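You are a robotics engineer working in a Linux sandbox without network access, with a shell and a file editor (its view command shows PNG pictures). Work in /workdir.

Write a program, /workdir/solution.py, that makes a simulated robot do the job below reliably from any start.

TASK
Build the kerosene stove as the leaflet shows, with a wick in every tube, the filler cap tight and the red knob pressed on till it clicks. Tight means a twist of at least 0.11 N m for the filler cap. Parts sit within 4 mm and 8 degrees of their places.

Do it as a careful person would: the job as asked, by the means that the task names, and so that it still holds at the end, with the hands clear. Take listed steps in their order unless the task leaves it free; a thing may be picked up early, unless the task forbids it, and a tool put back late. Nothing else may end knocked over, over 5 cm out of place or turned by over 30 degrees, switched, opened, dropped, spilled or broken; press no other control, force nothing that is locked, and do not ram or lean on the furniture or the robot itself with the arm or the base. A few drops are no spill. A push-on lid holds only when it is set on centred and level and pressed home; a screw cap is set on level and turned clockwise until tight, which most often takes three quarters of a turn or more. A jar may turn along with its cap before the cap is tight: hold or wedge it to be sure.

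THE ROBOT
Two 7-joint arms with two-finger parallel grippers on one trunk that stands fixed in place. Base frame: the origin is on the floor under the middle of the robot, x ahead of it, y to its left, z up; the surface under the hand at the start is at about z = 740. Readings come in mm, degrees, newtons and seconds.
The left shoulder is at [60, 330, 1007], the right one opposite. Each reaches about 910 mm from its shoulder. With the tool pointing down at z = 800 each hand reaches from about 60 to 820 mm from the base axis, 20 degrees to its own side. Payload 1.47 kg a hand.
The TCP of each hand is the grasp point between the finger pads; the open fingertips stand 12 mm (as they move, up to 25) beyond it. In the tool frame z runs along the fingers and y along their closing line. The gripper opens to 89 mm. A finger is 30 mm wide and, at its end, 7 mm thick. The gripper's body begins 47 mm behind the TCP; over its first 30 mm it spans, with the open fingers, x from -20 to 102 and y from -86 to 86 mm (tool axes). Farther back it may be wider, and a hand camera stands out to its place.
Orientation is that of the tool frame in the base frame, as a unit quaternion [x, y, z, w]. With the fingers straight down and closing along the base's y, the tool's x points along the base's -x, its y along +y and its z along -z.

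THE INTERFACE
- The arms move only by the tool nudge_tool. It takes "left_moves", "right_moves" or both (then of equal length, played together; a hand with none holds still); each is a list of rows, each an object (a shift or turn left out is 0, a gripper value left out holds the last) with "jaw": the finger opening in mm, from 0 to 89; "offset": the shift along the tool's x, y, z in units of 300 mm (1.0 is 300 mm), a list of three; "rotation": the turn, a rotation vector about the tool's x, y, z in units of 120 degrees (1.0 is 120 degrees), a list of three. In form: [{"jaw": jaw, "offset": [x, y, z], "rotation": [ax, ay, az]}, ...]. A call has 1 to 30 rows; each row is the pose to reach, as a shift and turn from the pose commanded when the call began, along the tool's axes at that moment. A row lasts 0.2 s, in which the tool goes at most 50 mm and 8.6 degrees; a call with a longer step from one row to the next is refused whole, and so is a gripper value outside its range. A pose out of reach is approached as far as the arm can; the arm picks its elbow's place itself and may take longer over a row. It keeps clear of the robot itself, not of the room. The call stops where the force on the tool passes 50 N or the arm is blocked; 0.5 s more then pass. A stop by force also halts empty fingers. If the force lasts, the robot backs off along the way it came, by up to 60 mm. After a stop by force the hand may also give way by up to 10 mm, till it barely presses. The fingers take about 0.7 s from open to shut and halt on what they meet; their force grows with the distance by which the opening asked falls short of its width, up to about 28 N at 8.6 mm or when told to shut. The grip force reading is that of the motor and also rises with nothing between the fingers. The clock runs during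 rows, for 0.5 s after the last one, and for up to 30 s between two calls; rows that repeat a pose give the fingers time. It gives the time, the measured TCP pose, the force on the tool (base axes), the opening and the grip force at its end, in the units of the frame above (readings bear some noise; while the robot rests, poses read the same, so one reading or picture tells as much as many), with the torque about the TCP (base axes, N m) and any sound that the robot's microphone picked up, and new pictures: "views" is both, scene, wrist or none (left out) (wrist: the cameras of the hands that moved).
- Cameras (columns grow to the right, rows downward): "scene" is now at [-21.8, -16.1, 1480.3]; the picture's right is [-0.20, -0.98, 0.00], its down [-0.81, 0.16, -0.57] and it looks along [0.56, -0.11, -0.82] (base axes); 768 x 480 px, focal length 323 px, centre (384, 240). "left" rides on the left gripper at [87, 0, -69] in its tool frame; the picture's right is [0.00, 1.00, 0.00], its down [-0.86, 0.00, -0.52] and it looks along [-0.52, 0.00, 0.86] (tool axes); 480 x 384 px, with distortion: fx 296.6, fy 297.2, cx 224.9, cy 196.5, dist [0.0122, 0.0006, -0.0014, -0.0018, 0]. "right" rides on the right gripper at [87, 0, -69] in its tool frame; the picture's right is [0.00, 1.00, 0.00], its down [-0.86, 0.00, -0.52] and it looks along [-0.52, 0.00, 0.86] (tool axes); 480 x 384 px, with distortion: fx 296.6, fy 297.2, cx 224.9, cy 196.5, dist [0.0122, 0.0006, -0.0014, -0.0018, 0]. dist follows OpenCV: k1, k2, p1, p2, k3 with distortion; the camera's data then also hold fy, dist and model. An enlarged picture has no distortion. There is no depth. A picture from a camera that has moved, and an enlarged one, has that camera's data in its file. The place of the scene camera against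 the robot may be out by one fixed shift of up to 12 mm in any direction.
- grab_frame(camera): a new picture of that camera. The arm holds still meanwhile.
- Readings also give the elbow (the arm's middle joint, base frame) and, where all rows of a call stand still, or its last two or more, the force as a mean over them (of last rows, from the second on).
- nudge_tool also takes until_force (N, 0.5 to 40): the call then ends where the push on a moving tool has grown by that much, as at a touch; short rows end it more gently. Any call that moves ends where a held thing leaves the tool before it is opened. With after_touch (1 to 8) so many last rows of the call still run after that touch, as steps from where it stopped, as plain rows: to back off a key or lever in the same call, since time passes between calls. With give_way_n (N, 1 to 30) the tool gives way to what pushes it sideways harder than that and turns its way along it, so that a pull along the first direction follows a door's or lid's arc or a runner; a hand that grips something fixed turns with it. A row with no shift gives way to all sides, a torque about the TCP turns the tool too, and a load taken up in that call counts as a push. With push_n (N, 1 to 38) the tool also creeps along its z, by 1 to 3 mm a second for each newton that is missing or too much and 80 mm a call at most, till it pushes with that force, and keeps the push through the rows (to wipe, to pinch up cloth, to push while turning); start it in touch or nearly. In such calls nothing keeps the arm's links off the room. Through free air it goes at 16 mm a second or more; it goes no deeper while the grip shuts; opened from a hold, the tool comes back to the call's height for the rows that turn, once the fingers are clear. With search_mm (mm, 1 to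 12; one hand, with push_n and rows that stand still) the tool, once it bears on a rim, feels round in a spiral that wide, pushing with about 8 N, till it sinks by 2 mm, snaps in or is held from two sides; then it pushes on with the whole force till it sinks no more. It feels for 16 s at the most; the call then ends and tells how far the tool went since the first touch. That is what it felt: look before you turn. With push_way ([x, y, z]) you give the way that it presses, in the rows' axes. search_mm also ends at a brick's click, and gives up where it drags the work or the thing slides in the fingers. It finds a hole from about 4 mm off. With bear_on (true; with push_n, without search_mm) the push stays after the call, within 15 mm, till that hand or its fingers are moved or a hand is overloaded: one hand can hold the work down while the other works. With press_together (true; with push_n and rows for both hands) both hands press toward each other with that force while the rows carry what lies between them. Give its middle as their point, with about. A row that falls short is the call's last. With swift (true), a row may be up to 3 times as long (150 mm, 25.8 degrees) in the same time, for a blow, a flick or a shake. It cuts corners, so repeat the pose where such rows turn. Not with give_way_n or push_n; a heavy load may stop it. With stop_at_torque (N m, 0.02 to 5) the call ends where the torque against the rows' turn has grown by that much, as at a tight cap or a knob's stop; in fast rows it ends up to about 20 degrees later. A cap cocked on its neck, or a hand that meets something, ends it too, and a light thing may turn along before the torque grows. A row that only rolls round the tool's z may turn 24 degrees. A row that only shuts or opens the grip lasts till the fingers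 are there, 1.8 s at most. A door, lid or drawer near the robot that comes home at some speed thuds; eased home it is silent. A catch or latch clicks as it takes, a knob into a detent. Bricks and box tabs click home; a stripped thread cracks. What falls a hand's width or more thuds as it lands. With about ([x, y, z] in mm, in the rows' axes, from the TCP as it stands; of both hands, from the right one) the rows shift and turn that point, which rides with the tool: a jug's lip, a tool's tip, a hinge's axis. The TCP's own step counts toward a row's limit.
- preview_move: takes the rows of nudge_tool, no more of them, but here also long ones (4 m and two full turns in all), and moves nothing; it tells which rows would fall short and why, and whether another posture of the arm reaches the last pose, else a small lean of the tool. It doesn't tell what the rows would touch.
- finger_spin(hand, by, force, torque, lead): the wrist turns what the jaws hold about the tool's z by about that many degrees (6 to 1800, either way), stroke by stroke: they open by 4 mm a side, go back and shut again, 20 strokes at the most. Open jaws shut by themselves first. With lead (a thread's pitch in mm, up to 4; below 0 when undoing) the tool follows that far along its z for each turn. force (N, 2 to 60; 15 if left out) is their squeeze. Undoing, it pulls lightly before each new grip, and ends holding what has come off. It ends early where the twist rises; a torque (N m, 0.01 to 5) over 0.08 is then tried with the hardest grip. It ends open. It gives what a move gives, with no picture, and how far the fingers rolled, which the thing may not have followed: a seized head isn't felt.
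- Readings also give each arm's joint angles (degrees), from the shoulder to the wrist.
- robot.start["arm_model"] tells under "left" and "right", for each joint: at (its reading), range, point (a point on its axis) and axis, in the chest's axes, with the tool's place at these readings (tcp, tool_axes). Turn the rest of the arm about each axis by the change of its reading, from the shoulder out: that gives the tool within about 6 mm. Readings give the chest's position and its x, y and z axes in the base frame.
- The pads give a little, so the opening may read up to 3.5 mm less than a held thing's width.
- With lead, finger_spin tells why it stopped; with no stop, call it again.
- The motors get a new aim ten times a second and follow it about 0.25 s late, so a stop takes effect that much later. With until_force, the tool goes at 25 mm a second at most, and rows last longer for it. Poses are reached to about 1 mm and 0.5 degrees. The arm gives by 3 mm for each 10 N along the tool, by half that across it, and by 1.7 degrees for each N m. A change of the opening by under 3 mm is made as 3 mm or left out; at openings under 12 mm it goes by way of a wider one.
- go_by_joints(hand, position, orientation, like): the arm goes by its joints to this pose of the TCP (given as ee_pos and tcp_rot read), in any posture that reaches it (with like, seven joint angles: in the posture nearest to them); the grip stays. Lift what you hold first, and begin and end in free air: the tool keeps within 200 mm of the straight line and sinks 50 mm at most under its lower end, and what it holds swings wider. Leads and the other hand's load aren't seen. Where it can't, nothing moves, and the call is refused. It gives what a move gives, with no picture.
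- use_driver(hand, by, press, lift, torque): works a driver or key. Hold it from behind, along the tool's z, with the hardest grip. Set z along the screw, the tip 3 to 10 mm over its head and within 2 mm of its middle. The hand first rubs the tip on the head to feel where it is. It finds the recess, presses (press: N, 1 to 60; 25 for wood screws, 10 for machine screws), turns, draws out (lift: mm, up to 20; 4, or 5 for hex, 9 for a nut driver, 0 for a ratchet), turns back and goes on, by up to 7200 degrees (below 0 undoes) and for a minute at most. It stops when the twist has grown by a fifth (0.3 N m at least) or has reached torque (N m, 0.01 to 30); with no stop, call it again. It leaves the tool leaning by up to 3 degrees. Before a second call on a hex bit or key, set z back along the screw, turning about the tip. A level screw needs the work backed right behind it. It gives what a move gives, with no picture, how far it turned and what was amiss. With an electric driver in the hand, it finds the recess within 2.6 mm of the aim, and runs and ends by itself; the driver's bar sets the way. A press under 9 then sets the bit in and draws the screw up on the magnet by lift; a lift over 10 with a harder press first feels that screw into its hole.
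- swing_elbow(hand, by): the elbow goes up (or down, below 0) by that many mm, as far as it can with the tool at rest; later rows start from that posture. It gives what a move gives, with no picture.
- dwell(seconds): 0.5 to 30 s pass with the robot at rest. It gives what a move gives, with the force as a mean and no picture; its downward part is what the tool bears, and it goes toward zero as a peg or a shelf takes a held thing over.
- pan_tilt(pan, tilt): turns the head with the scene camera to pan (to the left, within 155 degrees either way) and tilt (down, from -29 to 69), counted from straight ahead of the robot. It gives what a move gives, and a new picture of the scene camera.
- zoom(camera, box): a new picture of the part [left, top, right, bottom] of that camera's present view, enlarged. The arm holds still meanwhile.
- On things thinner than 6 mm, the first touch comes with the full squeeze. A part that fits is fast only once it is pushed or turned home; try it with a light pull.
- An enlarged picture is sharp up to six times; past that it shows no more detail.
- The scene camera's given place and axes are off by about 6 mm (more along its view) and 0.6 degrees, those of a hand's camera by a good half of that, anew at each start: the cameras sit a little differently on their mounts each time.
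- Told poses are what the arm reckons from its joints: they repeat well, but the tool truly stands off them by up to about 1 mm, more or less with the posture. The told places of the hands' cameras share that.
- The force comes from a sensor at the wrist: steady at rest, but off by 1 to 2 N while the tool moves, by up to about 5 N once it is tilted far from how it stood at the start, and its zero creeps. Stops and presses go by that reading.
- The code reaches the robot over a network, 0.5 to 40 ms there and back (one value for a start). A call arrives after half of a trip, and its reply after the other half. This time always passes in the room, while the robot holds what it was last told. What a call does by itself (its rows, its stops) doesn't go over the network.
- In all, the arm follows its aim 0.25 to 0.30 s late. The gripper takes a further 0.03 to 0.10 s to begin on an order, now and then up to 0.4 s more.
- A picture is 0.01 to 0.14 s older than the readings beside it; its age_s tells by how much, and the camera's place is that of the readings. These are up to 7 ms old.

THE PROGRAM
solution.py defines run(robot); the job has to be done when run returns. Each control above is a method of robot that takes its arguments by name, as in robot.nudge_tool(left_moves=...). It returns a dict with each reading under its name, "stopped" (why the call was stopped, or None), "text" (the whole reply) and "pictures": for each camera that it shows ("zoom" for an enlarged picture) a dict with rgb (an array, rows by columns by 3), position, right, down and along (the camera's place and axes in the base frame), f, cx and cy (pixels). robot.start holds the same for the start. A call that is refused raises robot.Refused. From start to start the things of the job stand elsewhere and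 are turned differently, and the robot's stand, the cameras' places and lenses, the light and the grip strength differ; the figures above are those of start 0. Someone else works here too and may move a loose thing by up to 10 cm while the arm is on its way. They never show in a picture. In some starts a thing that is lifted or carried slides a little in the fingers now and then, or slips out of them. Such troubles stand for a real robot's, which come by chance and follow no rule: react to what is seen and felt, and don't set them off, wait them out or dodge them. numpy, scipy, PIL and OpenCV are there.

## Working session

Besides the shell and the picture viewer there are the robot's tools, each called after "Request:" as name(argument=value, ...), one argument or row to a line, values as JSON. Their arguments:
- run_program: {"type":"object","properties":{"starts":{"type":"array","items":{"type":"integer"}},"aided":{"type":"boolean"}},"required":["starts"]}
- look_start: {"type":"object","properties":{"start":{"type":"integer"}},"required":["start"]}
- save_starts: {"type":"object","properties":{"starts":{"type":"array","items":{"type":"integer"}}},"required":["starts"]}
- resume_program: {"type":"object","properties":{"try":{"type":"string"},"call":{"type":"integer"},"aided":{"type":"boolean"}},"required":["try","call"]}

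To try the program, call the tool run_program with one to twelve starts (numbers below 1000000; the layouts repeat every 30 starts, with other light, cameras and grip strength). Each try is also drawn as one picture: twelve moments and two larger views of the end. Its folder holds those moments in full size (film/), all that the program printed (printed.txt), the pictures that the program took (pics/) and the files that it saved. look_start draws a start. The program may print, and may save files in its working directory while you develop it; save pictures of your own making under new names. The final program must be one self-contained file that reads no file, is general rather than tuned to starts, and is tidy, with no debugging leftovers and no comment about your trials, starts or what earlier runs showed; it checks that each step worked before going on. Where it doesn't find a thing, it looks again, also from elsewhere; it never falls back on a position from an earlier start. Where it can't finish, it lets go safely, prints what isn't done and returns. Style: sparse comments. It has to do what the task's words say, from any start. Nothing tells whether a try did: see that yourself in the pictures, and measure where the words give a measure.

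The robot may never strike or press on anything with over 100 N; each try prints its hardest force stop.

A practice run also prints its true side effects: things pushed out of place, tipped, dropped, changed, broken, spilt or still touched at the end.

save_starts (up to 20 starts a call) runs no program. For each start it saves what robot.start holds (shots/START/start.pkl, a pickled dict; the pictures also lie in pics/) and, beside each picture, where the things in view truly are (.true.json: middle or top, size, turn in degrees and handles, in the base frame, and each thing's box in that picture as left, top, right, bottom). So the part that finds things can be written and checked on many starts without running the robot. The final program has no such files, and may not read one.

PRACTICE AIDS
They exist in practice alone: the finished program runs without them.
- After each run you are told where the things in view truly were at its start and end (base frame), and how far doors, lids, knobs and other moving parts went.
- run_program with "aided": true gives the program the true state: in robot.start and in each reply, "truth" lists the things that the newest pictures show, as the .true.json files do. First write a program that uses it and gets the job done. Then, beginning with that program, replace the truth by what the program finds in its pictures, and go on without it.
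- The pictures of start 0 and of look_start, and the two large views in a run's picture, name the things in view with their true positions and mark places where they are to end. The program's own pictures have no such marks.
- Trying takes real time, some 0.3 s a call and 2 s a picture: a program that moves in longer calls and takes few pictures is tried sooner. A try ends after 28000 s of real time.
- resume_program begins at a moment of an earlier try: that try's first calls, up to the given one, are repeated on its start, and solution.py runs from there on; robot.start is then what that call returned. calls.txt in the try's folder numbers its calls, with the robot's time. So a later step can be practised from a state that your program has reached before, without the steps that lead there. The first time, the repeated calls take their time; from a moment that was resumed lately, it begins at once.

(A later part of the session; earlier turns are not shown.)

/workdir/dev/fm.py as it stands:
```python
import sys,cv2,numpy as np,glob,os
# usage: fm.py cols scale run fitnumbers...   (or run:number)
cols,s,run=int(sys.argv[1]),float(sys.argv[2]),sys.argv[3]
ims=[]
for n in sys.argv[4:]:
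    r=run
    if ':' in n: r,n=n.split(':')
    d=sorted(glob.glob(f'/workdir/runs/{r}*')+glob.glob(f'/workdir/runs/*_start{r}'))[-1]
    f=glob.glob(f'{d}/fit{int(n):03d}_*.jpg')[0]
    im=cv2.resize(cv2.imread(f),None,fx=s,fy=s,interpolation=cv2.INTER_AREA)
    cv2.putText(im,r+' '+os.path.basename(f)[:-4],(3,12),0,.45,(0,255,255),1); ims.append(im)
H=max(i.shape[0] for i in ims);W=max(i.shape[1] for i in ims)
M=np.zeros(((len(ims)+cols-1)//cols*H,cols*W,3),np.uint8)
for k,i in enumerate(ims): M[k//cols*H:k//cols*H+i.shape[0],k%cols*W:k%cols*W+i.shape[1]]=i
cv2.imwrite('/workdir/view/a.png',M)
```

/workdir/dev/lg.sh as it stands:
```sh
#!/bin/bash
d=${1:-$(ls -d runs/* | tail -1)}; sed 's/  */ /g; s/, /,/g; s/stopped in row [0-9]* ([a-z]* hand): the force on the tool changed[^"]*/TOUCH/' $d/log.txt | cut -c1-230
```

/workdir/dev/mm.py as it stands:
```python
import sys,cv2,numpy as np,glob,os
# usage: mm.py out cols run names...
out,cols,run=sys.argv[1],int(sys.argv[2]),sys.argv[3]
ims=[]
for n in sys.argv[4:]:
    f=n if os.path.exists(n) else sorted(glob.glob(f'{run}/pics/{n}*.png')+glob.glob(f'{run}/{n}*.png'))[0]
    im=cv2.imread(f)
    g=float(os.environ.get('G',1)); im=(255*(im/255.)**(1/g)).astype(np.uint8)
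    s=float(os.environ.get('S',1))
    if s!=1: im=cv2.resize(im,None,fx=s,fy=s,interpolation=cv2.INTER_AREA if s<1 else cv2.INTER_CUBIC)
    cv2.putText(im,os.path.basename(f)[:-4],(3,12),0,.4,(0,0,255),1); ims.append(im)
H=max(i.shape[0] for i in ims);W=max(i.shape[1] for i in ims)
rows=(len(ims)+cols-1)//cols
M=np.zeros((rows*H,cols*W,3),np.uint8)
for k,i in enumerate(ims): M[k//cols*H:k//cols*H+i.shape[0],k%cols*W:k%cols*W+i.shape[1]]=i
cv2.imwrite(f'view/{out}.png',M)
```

```bash
cd /workdir; ls runs/013_start69/film; grep -n '89[0-9]\.[0-9] s\|90[0-9]\.[0-9] s' runs/013_start76/calls.txt | grep zoom | head -12 | tr '\n' ' '; dev/lg.sh runs/013_start69 | grep 'red knob\|filler cap' | head -8; dev/lg.sh runs/013_start64 | grep -A22 'TROUBLE stopped' | tail -1;  dev/lg.sh runs/013_start64 | grep '^wick \[' | cut -c1-200; python3 dev/mm.py a 3 runs/013_start64 393 394 389 $(ls runs/013_start69/film/* | sed -n '4,5p') runs/013_start69/pics/0*5_zoom.png | head -1
```

```text
00_0s.png
01_21s.png
02_48s.png
03_71s.png
04_98s.png
05_122s.png
06_162s.png
07_199s.png
08_250s.png
09_305s.png
10_392s.png
11_438s.png
467:467 904.9 s zoom 468:468 905.2 s zoom 469:469 905.6 s zoom 470:470 906.0 s zoom 471:471 906.3 s zoom 472:472 906.7 s zoom 473:473 907.0 s zoom 474:474 907.9 s zoom red knob [(0.79,0.55)]
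filler cap [(0.84,0.85)]
 red knob [722.05 148.61 741.15] lean 10.9
 filler cap [558.41 -2.15 742.19] lean 1.3
==== red knob t 82 cpu 67
plan red knob cost 12.6 left lean 31 wind 105 109 open 44 level 6
plan red knob cost 13.3 left lean 22 wind 115 119 open 44 level 6
red knob [(0.8,0.46)]
 play15 t 881.3 r [620.9,-443.5,1094.2] y131 l0 F [-0.1,-0.5,0.1] Tz 0.01 w 39.6 q [-6,21,-6,68,2,90,36] 
wick [(0.45,0.74),(0.45,0.7),(0.45,0.64),(0.45,0.67),(0.44,0.7),(0.43,0.65),(0.4,0.62),(0.39,0.01),(0.38,-0.01),(0.37,0.01),(0.37,-0.02),(0.37,-0.01),(0.37,0.59),(0.36,0.01)]
wick [(0.46,0.74),(0.45,0.72),(0.44,0.7),(0.43,0.65),(0.41,0.68),(0.41,0.7),(0.38,0.63),(0.36,0.01),(0.36,0.01),(0.36,-0.02),(0.36,0.05),(0.36,-0.04),(0.36,0.1),(0.36,0.0)]
wick [(0.44,0.74),(0.43,0.73),(0.42,0.74),(0.41,0.7),(0.4,0.73),(0.39,0.7),(0.37,0.02),(0.37,-0.01),(0.37,0.05),(0.37,-0.01),(0.37,0.04),(0.37,0.04),(0.37,0.1),(0.37,0.01)]
wick [(0.46,0.73),(0.46,0.64),(0.45,0.69),(0.44,0.71),(0.44,0.67),(0.44,-0.02),(0.44,0.63),(0.43,-0.01),(0.43,0.56),(0.43,0.57),(0.42,0.05),(0.41,-0.0),(0.4,-0.01),(0.4,0.02)]
wick [(0.42,0.6),(0.42,0.61),(0.39,-0.0),(0.38,-0.0),(0.38,-0.03),(0.38,-0.06),(0.37,-0.0)]
wick [(0.4,0.66),(0.35,0.05),(0.35,0.03),(0.35,0.04),(0.35,0.04),(0.35,0.0),(0.35,0.08)]
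wick [(0.39,0.7),(0.37,0.02),(0.36,-0.03),(0.36,-0.03),(0.36,-0.0),(0.36,0.0),(0.36,-0.01)]
wick [(0.44,0.63),(0.39,-0.01),(0.38,-0.03),(0.38,-0.01),(0.38,-0.01),(0.37,0.01)]
wick [(0.37,0.64),(0.36,0.03),(0.35,0.06),(0.35,0.03),(0.35,0.03),(0.35,0.01)]
wick [(0.37,0.72),(0.36,-0.02),(0.36,-0.01),(0.36,-0.01),(0.36,0.01),(0.36,0.03)]
wick [(0.4,-0.02),(0.39,0.01),(0.38,-0.0),(0.38,-0.03),(0.37,0.02)]
wick [(0.36,0.05),(0.36,0.04),(0.35,0.07),(0.35,0.07),(0.35,0.06)]
wick [(0.36,0.0),(0.36,0.01),(0.36,0.01),(0.36,0.03),(0.36,-0.04)]
wick [(0.36,0.03),(0.36,0.01),(0.35,0.05),(0.35,0.01),(0.35,0.05)]
wick [(0.36,0.06),(0.36,0.06),(0.35,0.03),(0.35,0.0),(0.35,-0.03)]
wick [(0.36,-0.04),(0.36,0.04),(0.36,-0.04),(0.36,-0.05),(0.36,0.03)]
wick [(0.38,0.0),(0.37,-0.01),(0.36,-0.01),(0.36,0.06),(0.36,-0.02)]
wick [(0.35,0.01),(0.35,-0.01),(0.35,-0.05),(0.35,-0.0),(0.35,0.01)]Traceback (most recent call last):
  File "/workdir/dev/mm.py", line 6, in <module>
    f=n if os.path.exists(n) else sorted(glob.glob(f'{run}/pics/{n}*.png')+glob.glob(f'{run}/{n}*.png'))[0]
                                  ~~~~~~~~~~~~~~~~~~~~~~~~~~~~~~~~~~~~~~~~~~~~~~~~~~~~~~~~~~~~~~~~~~~~~~^^^
IndexError: list index out of range
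```

View /workdir/view/a.png

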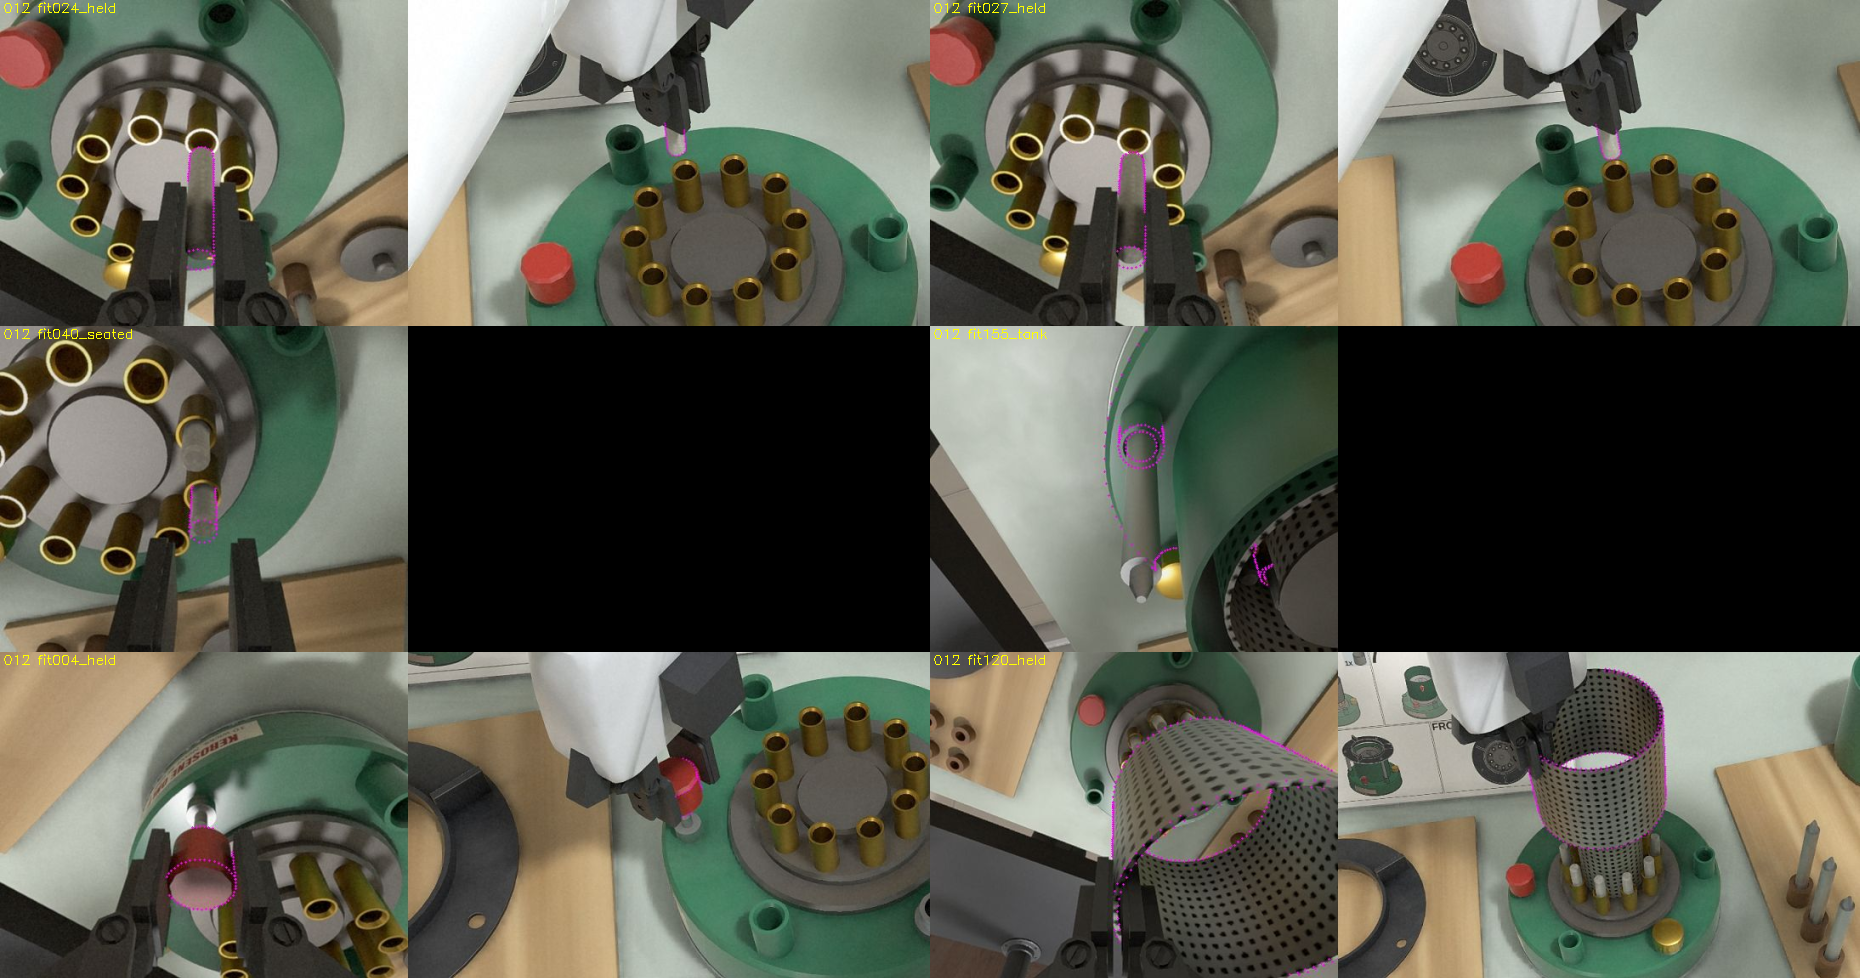

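```bash
cd /workdir; ls runs/013_start64/pics | grep png | awk -F_ '$1>=385&&$1<=400' | tr '\n' ' '; ls runs/013_start64/pics | head -4; ls runs/013_start76/pics | grep png | awk -F_ '$1>=465&&$1<=476' | tr '\n' ' '; S=0.8 python3 dev/mm.py a 3 runs/013_start64 runs/013_start64/film/10* runs/013_start64/film/11* runs/013_start69/film/03* runs/013_start69/film/04* runs/013_start76/film/11* runs/013_start61/film/11*
```

```text
385_zoom.png 386_zoom.png 392_zoom.png 393_zoom.png 000_left.json
000_left.png
000_right.json
000_right.png
467_zoom.png 468_zoom.png 470_zoom.png 471_zoom.png 474_zoom.png 475_zoom.png 
```

View /workdir/view/a.png

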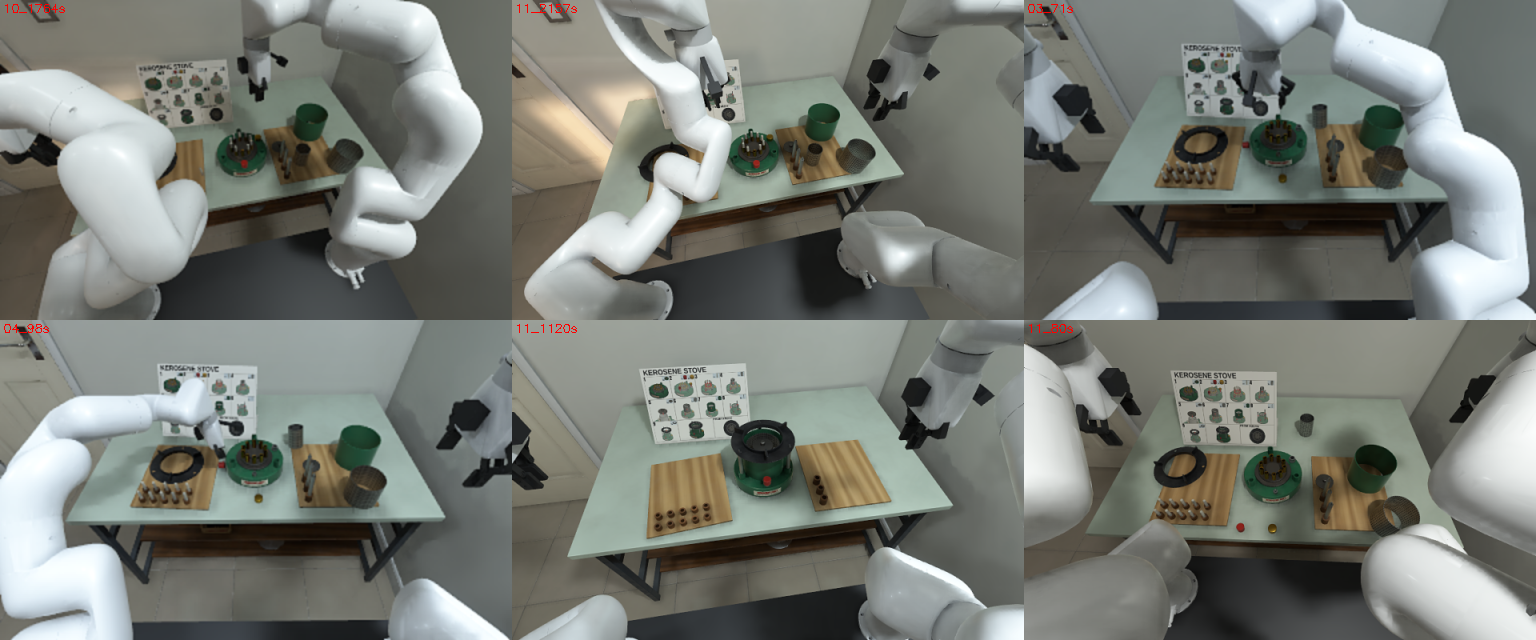

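```bash
cd /workdir; ls runs/013_start69/fit*; dev/lg.sh runs/013_start69 | grep 'fit[0-9]' | cut -c1-200; ls runs/013_start69/pics | grep png | tr '\n' ' ' | cut -c1-900; cat runs/013_start69/calls.txt | sed -n '44,56p' | tr '\n' ';'
```

```text
runs/013_start69/fit001_refit.jpg
runs/013_start69/fit002_refit.jpg
 fit1 refit q 0.35 [('l',134,0.34),('s',85,0.37)] at [718.67 148.12 742.43] d [ 2.81 1.93 -1.52] rot [ 3.3 10.4 -0. ] lean 26.1 sd [0.54 0.52 0.61 0.45 0.57]
 fit2 refit q 0.22 [('l',150,0.28),('s',71,0.1)] at [723.99 139.15 740.46] d [ 3.51 -8.92 -0.94] rot [-9.7 -2.4 -0.3] lean 0.0 sd [0.44 0.46 0.35 0.19 0.19]
000_left.png 000_right.png 000_scene.png 007_zoom.png 008_zoom.png 009_zoom.png 010_zoom.png 011_zoom.png 012_zoom.png 013_zoom.png 014_zoom.png 018_zoom.png 021_zoom.png 022_zoom.png 025_zoom.png 026_zoom.png 029_zoom.png 030_zoom.png 032_zoom.png 037_zoom.png 040_zoom.png 042_zoom.png 043_zoom.png 046_zoom.png 047_zoom.png 050_zoom.png 051_zoom.png 053_zoom.png 075_zoom.png 076_zoom.png 078_zoom.png 079_zoom.png 080_zoom.png 081_zoom.png 082_zoom.png 083_zoom.png 086_zoom.png 088_zoom.png 089_zoom.png 092_zoom.png 093_zoom.png 095_zoom.png 097_zoom.png 099_zoom.png 104_zoom.png 107_zoom.png 109_zoom.png 110_zoom.png 113_zoom.png 114_zoom.png 116_zoom.png 117_zoom.png 120_zoom.png 131_zoom.png 132_zoom.png 140_zoom.png 141_zoom.png 142_zoom.png 143_zoom.png 144_zoom.png 145_zoom.png 146_zoom.png 147_zoom.png 150_zoom.png 152_zoom.png 153_zoom.png 155_zoom.png 156_zoom.png 159_zoom.png 1
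44 80.3 s nudge_tool;45 82.5 s nudge_tool;46 82.5 s preview_move;47 82.7 s preview_move;48 88.3 s nudge_tool;49 91.7 s nudge_tool;50 93.3 s nudge_tool;51 94.9 s nudge_tool;52 96.5 s nudge_tool;53 98.4 s nudge_tool;54 100.0 s nudge_tool;55 102.0 s nudge_tool;56 108.9 s nudge_tool;
```

```bash
cd /workdir; python3 dev/fm.py 1 0.9 69 1 2; cp view/a.png view/b.png; ls runs/013_start64/pics | grep png | awk -F_ '$1>=386&&$1<=440' | tr '\n' ' '; S=0.8 G=1.3 python3 dev/mm.py c 2 runs/013_start64 392 393; python3 - <<'EOF'
import cv2,numpy as np
a=cv2.imread('/workdir/view/b.png');b=cv2.imread('/workdir/view/c.png')
W=max(a.shape[1],b.shape[1]); f=lambda i:np.pad(i,((0,0),(0,W-i.shape[1]),(0,0)))
cv2.imwrite('/workdir/view/a.png',np.vstack([f(a),f(b)]))
EOF
```

```text
386_zoom.png 392_zoom.png 393_zoom.png 401_zoom.png 402_zoom.png 406_zoom.png 407_zoom.png 414_zoom.png 415_zoom.png 422_zoom.png 423_zoom.png 426_zoom.png 427_zoom.png 438_zoom.png 439_zoom.png 440_zoom.png 
```

View /workdir/view/a.png

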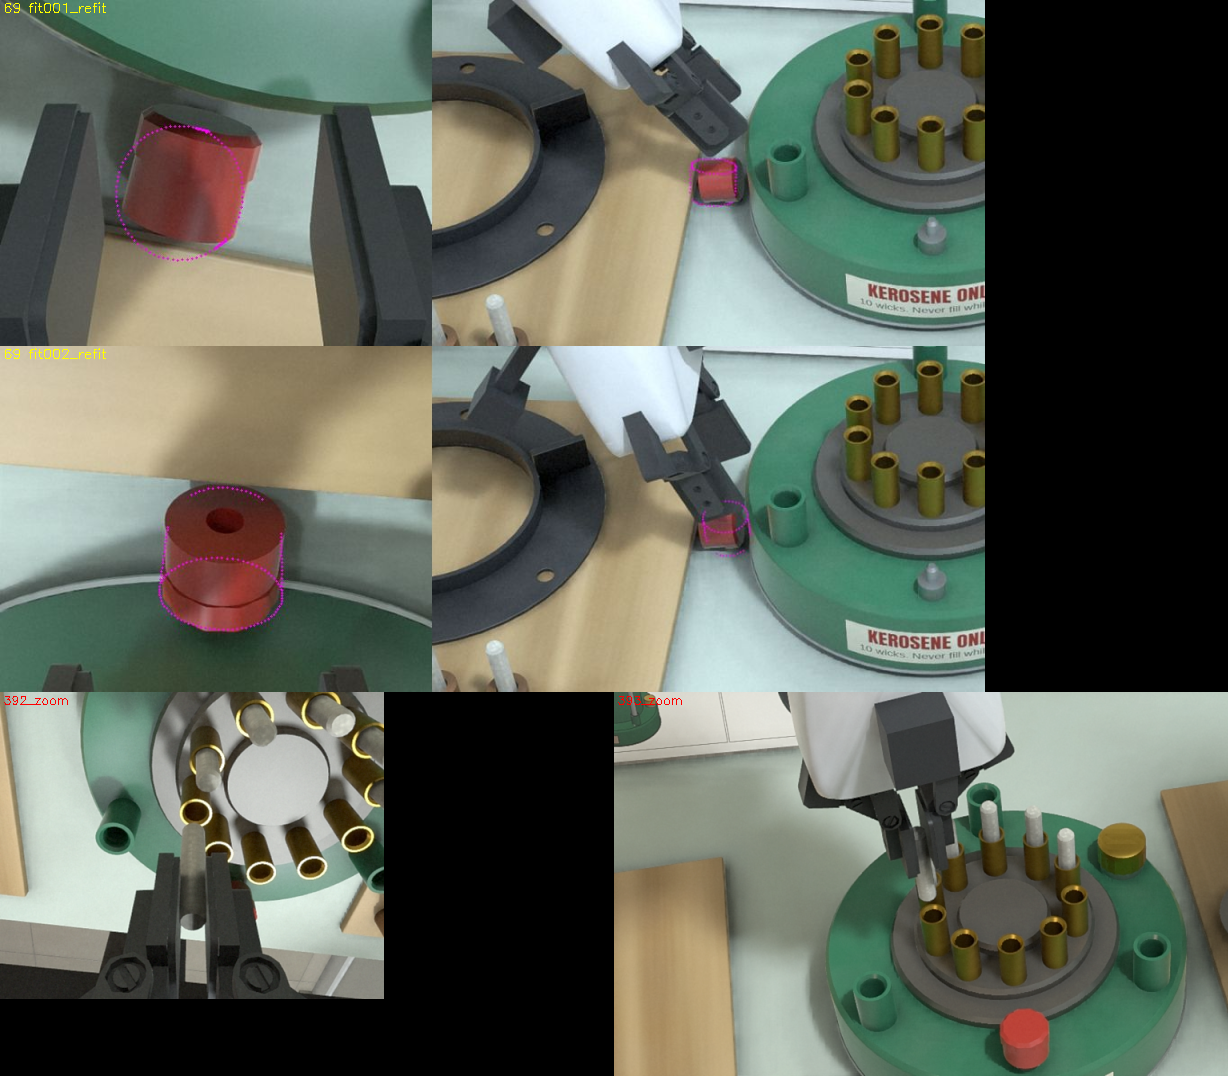

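```bash
cd /workdir; ls runs/013_start64/pics | grep png | awk -F_ '$1>=440&&$1<=480' | tr '\n' ' '; S=0.66 G=1.3 python3 dev/mm.py a 3 runs/013_start69 012 022 030 $(ls runs/013_start64/pics/*png | awk -F'[/_]' '$5>=443&&$5<=445') $(ls runs/013_start64/pics/*png | awk -F'[/_]' '$5>=452&&$5<=462') 
```

```text
440_zoom.png 441_zoom.png 442_zoom.png 443_zoom.png 444_zoom.png 445_zoom.png 447_zoom.png 449_zoom.png 450_zoom.png 452_zoom.png 453_zoom.png 455_zoom.png 456_zoom.png 458_zoom.png 462_zoom.png 465_zoom.png 467_zoom.png 468_zoom.png 471_zoom.png 472_zoom.png 474_zoom.png 475_zoom.png 477_zoom.png 480_zoom.png 
```

View /workdir/view/a.png

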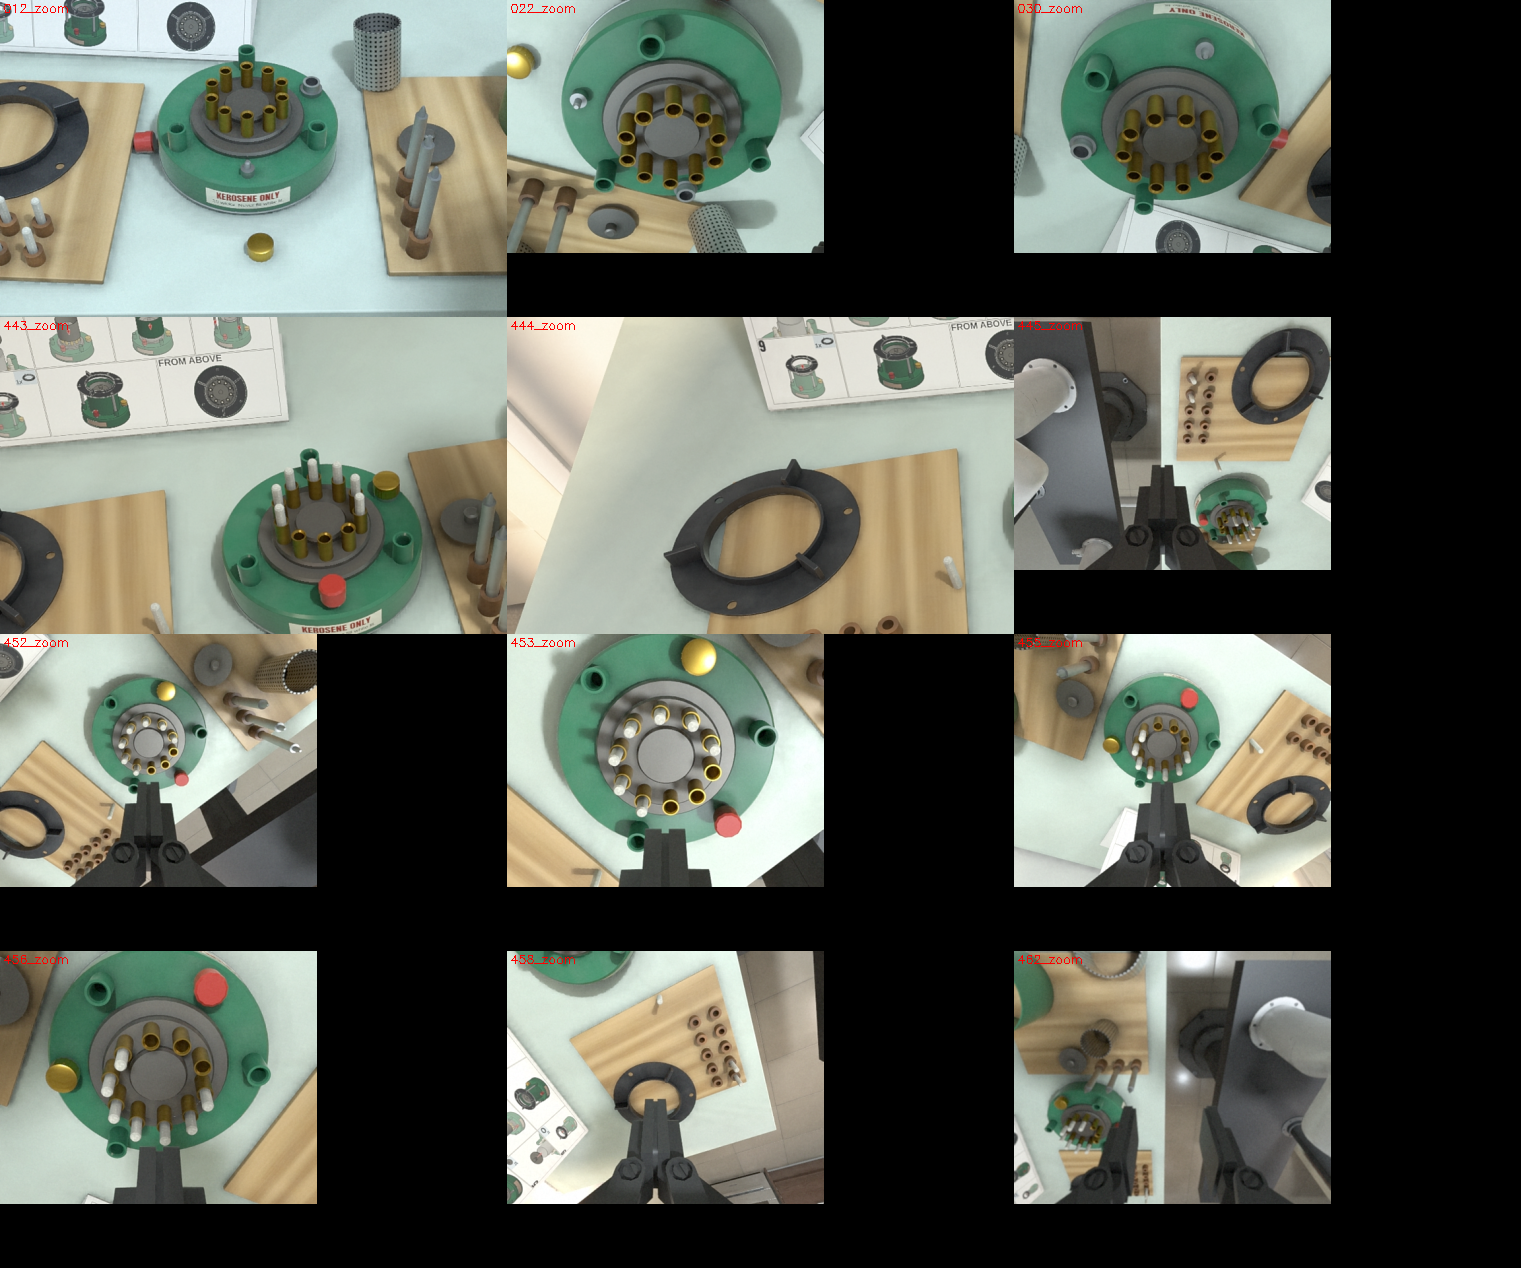

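```bash
cd /workdir; wc -l src/*.py; cat src/00_head.py src/05_dev.py src/10_shapes.py
```

```text
   72 src/00_head.py
   16 src/05_dev.py
  183 src/10_shapes.py
  267 src/20_vision.py
  205 src/30_things.py
  174 src/40_arm.py
  264 src/50_bench.py
  363 src/60_build.py
 1544 total
"""Assembles the kerosene stove in the leaflet's order. Units: mm, degrees, N, N m."""
import functools
import itertools
from dataclasses import dataclass

import cv2
import numpy as np
from scipy.spatial.transform import Rotation
import pickle, time  #DEV
LOG = open('log.txt', 'w') if 'OFFLINE' not in globals() else None  #DEV
np.set_printoptions(precision=2, suppress=True, linewidth=200)  #DEV
def log(*a): print(*a, file=LOG, flush=True)  #DEV

TABLE = 740.0
BOARD = TABLE + 9.0


class Trouble(Exception):
    """A step did not work."""


# ---------------------------------------------------------------- poses (4 x 4)

def shift(x=0.0, y=0.0, z=0.0):
    pose = np.eye(4)
    pose[:3, 3] = x, y, z
    return pose


def turn(x=0.0, y=0.0, z=0.0):
    pose = np.eye(4)
    pose[:3, :3] = cv2.Rodrigues(np.radians([x, y, z], dtype=float))[0]
    return pose


def turn_of(pose):
    return Rotation.from_matrix(pose[:3, :3]).as_rotvec(degrees=True)


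def inverse(pose):
    return np.linalg.inv(pose)


def carry(pose, points):
    return np.asarray(points) @ pose[:3, :3].T + pose[:3, 3]


def norm(vectors):
    return np.linalg.norm(vectors, axis=-1)


def polar(radius, angle):
    return radius * np.cos(np.radians(angle)), radius * np.sin(np.radians(angle))


def wrap(angle):
    return (angle + 180) % 360 - 180


def lean(pose):
    """Angle between the pose's z axis and the vertical."""
    return np.degrees(np.arccos(np.clip(pose[2, 2], -1, 1)))


def heading(pose):
    return np.degrees(np.arctan2(-pose[0, 1], pose[1, 1]))


def tool_down(yaw, tilt=0.0):
    """Tool orientation; a tilt above 0 swings the fingers toward the camera's side."""
    return turn(z=yaw) @ turn(y=180 + tilt)

import os  #DEV
VIEWS = [0]  #DEV
def note_view(view, picture):  #DEV
    VIEWS[0] += 1; view.number = VIEWS[0]  #DEV
FITS = [0]  #DEV
def note_fit(tag, fit, before):  #DEV
    FITS[0] += 1; q = fit.quality(); ims = []  #DEV
    d = fit.pose @ inverse(before)  #DEV
    each = [(o.view.camera.name[0], int(o.count), round(float(o.support(np.zeros((1, 6)), 1.5)[0] / (o.count + 5)), 2)) for o in fit.outlines()]  #DEV
    log(f'  fit{FITS[0]} {tag} q {q:.2f}', each, 'at', fit.pose[:3, 3], 'd', fit.pose[:3, 3] - before[:3, 3], 'rot', turn_of(d).round(1), 'lean %.1f' % lean(fit.pose), 'sd', fit.spread[:5])  #DEV
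    if tag == 'tank' and q > 0.55: return  #DEV
    for o in fit.outlines(5.0):  #DEV
        im = (o.view.image ** 1.5 * 255).astype(np.uint8)[..., ::-1].copy()  #DEV
        for p in o.pixels: cv2.circle(im, tuple(np.round(p).astype(int).tolist()), 1, (255, 0, 255), -1)  #DEV
        ims.append(cv2.resize(im, None, fx=384 / im.shape[0], fy=384 / im.shape[0], interpolation=cv2.INTER_AREA))  #DEV
    if ims: cv2.imwrite(f'fit{FITS[0]:03d}_{tag}.jpg', np.hstack(ims), [cv2.IMWRITE_JPEG_QUALITY, 80])  #DEV

# ---------------------------------------------------------------- shapes

def circle(x, y, radius, z, count):
    angle = (np.arange(count) + 0.5) * 2 * np.pi / count
    cos, sin = np.cos(angle), np.sin(angle)
    return np.stack([x + radius * cos, y + radius * sin, z + 0 * cos], 1), np.stack([-sin, cos, 0 * cos], 1)


def segment(start, end, count):
    start, way = np.array(start, float), np.subtract(end, start)
    return start + np.outer((np.arange(count) + 0.5) / count, way), np.tile(way / norm(way), (count, 1))


class Shape:
    """Upright tubes (x, y, radius, bore, bottom, top) and the edges that show in a picture:
    rims (x, y, radius, z), the sides of walls (x, y, radius, bottom, top) and lines (start, end)."""

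    def __init__(self, tubes=(), rims=(), walls=(), lines=()):
        self.tubes, self.rims, self.walls, self.lines = list(tubes), list(rims), list(walls), list(lines)

    def __add__(self, other):
        return Shape(self.tubes + other.tubes, self.rims + other.rims, self.walls + other.walls,
                     self.lines + other.lines)

    def around(self, radius, angles):
        """Copies of a round shape on a circle."""
        spots = [polar(radius, angle) for angle in angles]
        return Shape(*([spot + row[2:] for spot in spots for row in rows]
                       for rows in (self.tubes, self.rims, self.walls)))

    def moved(self, x, y, z):
        """A round shape in another place."""
        return Shape([(x, y, r, bore, bottom + z, top + z) for _, _, r, bore, bottom, top in self.tubes],
                     [(x, y, r, height + z) for _, _, r, height in self.rims],
                     [(x, y, r, bottom + z, top + z) for _, _, r, bottom, top in self.walls])

    def edges(self, eye, spacing):
        """Points and tangents of the edges that the shape does not hide from the eye."""
        def count(length, least):
            return int(np.clip(length / spacing, least, 90))

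        curves = [circle(x, y, r, z, count(2 * np.pi * r, 8)) for x, y, r, z in self.rims]
        curves += [segment(a, b, count(norm(np.subtract(a, b)), 1)) for a, b in self.lines]
        for x, y, r, bottom, top in self.walls:
            toward = np.degrees(np.arctan2(eye[1] - y, eye[0] - x))
            half = np.degrees(np.arccos(min(1, r / np.hypot(eye[0] - x, eye[1] - y))))
            for dx, dy in (polar(r, toward + half), polar(r, toward - half)):
                curves.append(segment((x + dx, y + dy, bottom), (x + dx, y + dy, top), count(top - bottom, 2)))
        points, tangents = (np.vstack(rows) for rows in zip(*curves))
        shown = ~self.hides(points, eye)
        return points[shown], tangents[shown]

    def hides(self, points, eye, grow=-0.2):
        if not self.tubes:
            return np.zeros(len(points), bool)
        x, y, radius, bore, bottom, top = np.array(self.tubes, float).T
        ray = eye - points
        length = norm(ray)[:, None]
        dx, dy, dz = (ray / length + 1e-9).T[..., None]
        px, py, pz = points[:, :1] - x, points[:, 1:2] - y, points[:, 2:]
        low, high = np.sort([(bottom - grow - pz) / dz, (top + grow - pz) / dz], 0)
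        low, high = np.maximum(low, 0), np.minimum(high, length)
        a, b, c = dx * dx + dy * dy, px * dx + py * dy, px * px + py * py

        def inside(r):
            root = np.sqrt(np.maximum(b * b - a * (c - r * r), 0))
            return np.maximum(np.minimum((root - b) / a, high) - np.maximum((-root - b) / a, low), 0)

        return (inside(radius + grow) - inside(np.maximum(bore - grow, 0)) * (bore > 0) > 0.3).any(1)

    def distance(self, points):
        x, y, radius, bore, bottom, top = np.array(self.tubes, float).T
        off = np.hypot(points[:, :1] - x, points[:, 1:2] - y)
        across = np.maximum(off - radius, np.where(bore > 0, bore - off, -np.inf))
        along = np.maximum(bottom - points[:, 2:], points[:, 2:] - top)
        return np.where((across > 0) & (along > 0), np.hypot(across, along), np.maximum(across, along)).min(1)

    def cloud(self):
        """Points on the surface, for keeping clear of it."""
        rings = [segment(a, b, int(norm(np.subtract(a, b)) / 6) + 1)[0] for a, b in self.lines]
        for x, y, radius, bore, bottom, top in self.tubes:
            profile = [(r, top) for r in np.arange(radius, bore - 0.1, -9)] + [(bore, top)]
            profile += [(radius, z) for z in np.arange(top - 12, bottom, -12)]
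            rings += [circle(x, y, r, z, int(np.clip(2.5 * r, 1, 20 + 0.8 * r)))[0] for r, z in profile]
        return np.vstack(rings)


def tube(radius, bottom, top, bore=0.0, rims=(), wall=None):
    return Shape([(0, 0, radius, bore, bottom, top)], [(0, 0) + rim for rim in rims],
                 [(0, 0, radius) + wall] if wall else [])


def sleeve(radius, height, wall):
    bore = radius - wall
    return tube(radius, 0, height, bore, [(radius, height), (bore, height), (radius, 0), (bore, 0)], (0, height))


def fins(angles):
    shape = Shape()
    for angle in angles:
        corners = carry(turn(z=angle), [[67, -3, 26], [104, -3, 26], [104, 3, 26], [67, 3, 26]])
        shape += Shape(lines=zip(corners, np.roll(corners, 1, 0)))
        for radius in range(70, 103, 4):
            shape += tube(2.8, 0, 26).around(radius, [angle])
    return shape


WICK_CIRCLE, RIM_CIRCLE = 44.0, 94.0
TUBE_ANGLES, SOCKET_ANGLES, NECK_ANGLE = range(0, 360, 36), (60, 180, 300), 120

TANK = (tube(110.5, 0, 52, rims=[(111.2, 52)]) + tube(107, 52, 55) + tube(68.3, 55, 63, rims=[(68.3, 63)])
        + tube(53, 63, 71, rims=[(53.1, 71)]) + tube(26.5, 71, 79, rims=[(26.5, 79)])
        + tube(7.8, 71, 100, 6.0, [(7.7, 100), (5.6, 99)], (74, 98)).around(WICK_CIRCLE, TUBE_ANGLES)
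        + tube(11, 55, 84, 8, [(10.9, 84), (7.6, 83.3)], (62, 82)).around(RIM_CIRCLE, SOCKET_ANGLES)
        + (tube(10.8, 61, 71, 7.9, [(10.8, 71), (7.9, 71)]) + tube(14, 55, 61, rims=[(14, 61)])
           ).around(RIM_CIRCLE, [NECK_ANGLE])
        + (tube(8, 55, 65, rims=[(8, 65)], wall=(57, 64)) + tube(3.5, 65, 75, wall=(66, 73))).around(RIM_CIRCLE, [0]))
KNOB = tube(13.7, 0, 21, rims=[(13.7, 21), (13.2, 0)], wall=(2, 20))
CAP = tube(15, 0, 15.5, rims=[(14.8, 15.5), (15, 0)], wall=(1, 14))
WICK = tube(5, 0, 53, rims=[(4.9, 53), (4.9, 1)], wall=(2, 52))
WICK_HOLDER = tube(11.2, 0, 18.4, rims=[(11.2, 18.4), (11.2, 0)], wall=(1, 17))
LEG = tube(7, 0, 125, rims=[(7, 125), (6.9, 1)], wall=(2, 124)) + tube(3, 125, 136)
LEG_HOLDER = tube(13.2, 0, 30, rims=[(13.2, 30), (13.2, 0)], wall=(1, 29))
INNER, OUTER, SHIELD = sleeve(31.5, 85, 2.5), sleeve(58, 100, 2.5), sleeve(73.5, 115, 2.3)
SPREADER = tube(35, 8, 10.4, rims=[(35, 10.4)]) + tube(26, 0, 8) + tube(8.8, 10.4, 25, 0, [(8.6, 25)], (12, 24))
RING = (tube(108, 0, 2.5, 62, [(108, 2), (62, 0)]) + tube(66, 2.5, 15, 62, [(66, 15), (62, 15)])
        + Shape(rims=[polar(RIM_CIRCLE, a) + (5, 2.5) for a in (0, 120, 240)]) + fins((60, 180, 300)))


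def sheet(lines):
    """Lines (across, up, across, up) on the leaflet, which leans back from its foot."""
    return Shape(lines=[carry(turn(y=30), [[0, a, b], [0, c, d]]) for a, b, c, d in lines])


LEAFLET = sheet([(-210, up, 210, up) for up in (1, 95, 183, 270, 300)] + [(y, 0, y, 300) for y in (-210, 210)]
                + [(101, 8, 101, 270), (0, 95, 0, 270), (-101, 95, -101, 270), (-52, 8, -52, 95)])
LEAFLET_BULK = (sheet([(-212, up, 212, up) for up in range(0, 306, 8)])
                + Shape(lines=[([x, y, 0], [x, y, min(x, 300 - x) * 1.73]) for y in (-212, 212)
                               for x in range(10, 300, 10)]))


LINK_RADIUS = 65.0


def fingertip(width):
    """How far the fingertips stand beyond the TCP."""
    return np.sqrt(55 ** 2 - (width / 2 - 10) ** 2) - 30.7


@functools.lru_cache(maxsize=256)
def hand_boxes(width):
    """The hand as boxes in the tool frame: their middles and half sizes."""
    tip, inner = fingertip(width), width / 2
    knuckle = 56 + width / 3
    finger = [(15.7, inner, inner + 6.5, tip - 40, tip), (8, inner, inner + 13, tip - 45, tip - 7),
              (12, inner, inner + 22, tip - 53, tip - 38), (19, 0, knuckle - 14, tip - 64, tip - 48),
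              (19, 0, knuckle, tip - 95, tip - 58)]
    boxes = [(-x, x, side * y0, side * y1, z0, z1) for x, y0, y1, z0, z1 in finger for side in (1, -1)]
    boxes += [(-37, 37, -52, 52, -170, -56), (-57, -30, -25, 25, -125, -78), (72, 111, -15, 15, -104, -61),
              (30, 95, -10, 10, -135, -90), (-52, 52, -52, 52, -300, -150)]
    bounds = np.array(boxes, float).reshape(-1, 3, 2)
    return bounds.mean(2), np.abs(bounds[..., 1] - bounds[..., 0]) / 2


def hand_distance(pose, width, points):
    middle, half = hand_boxes(round(width))
    local = carry(inverse(pose), points)
    local = local[(local > (middle - half).min(0) - 25).all(1) & (local < (middle + half).max(0) + 25).all(1)]
    outside = np.abs(local[:, None] - middle) - half
    return (norm(np.maximum(outside, 0)) + np.minimum(outside.max(2), 0)).min(initial=25)


def hand_hides(pose, width, points, eye):
    middle, half = hand_boxes(round(width))
    local, eye = carry(inverse(pose), points), carry(inverse(pose), eye)
    apart = (np.abs(eye - middle) > half + 12).any(1)
    middle, half = middle[apart], half[apart] + 0.5
    ray = (eye - local + 1e-9)[:, None]
    near, far = np.sort([(middle - half - local[:, None]) / ray, (middle + half - local[:, None]) / ray], 0)
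    return (np.minimum(far.min(2), 1) - np.maximum(near.max(2), 0) > 0.01).any(1)
```

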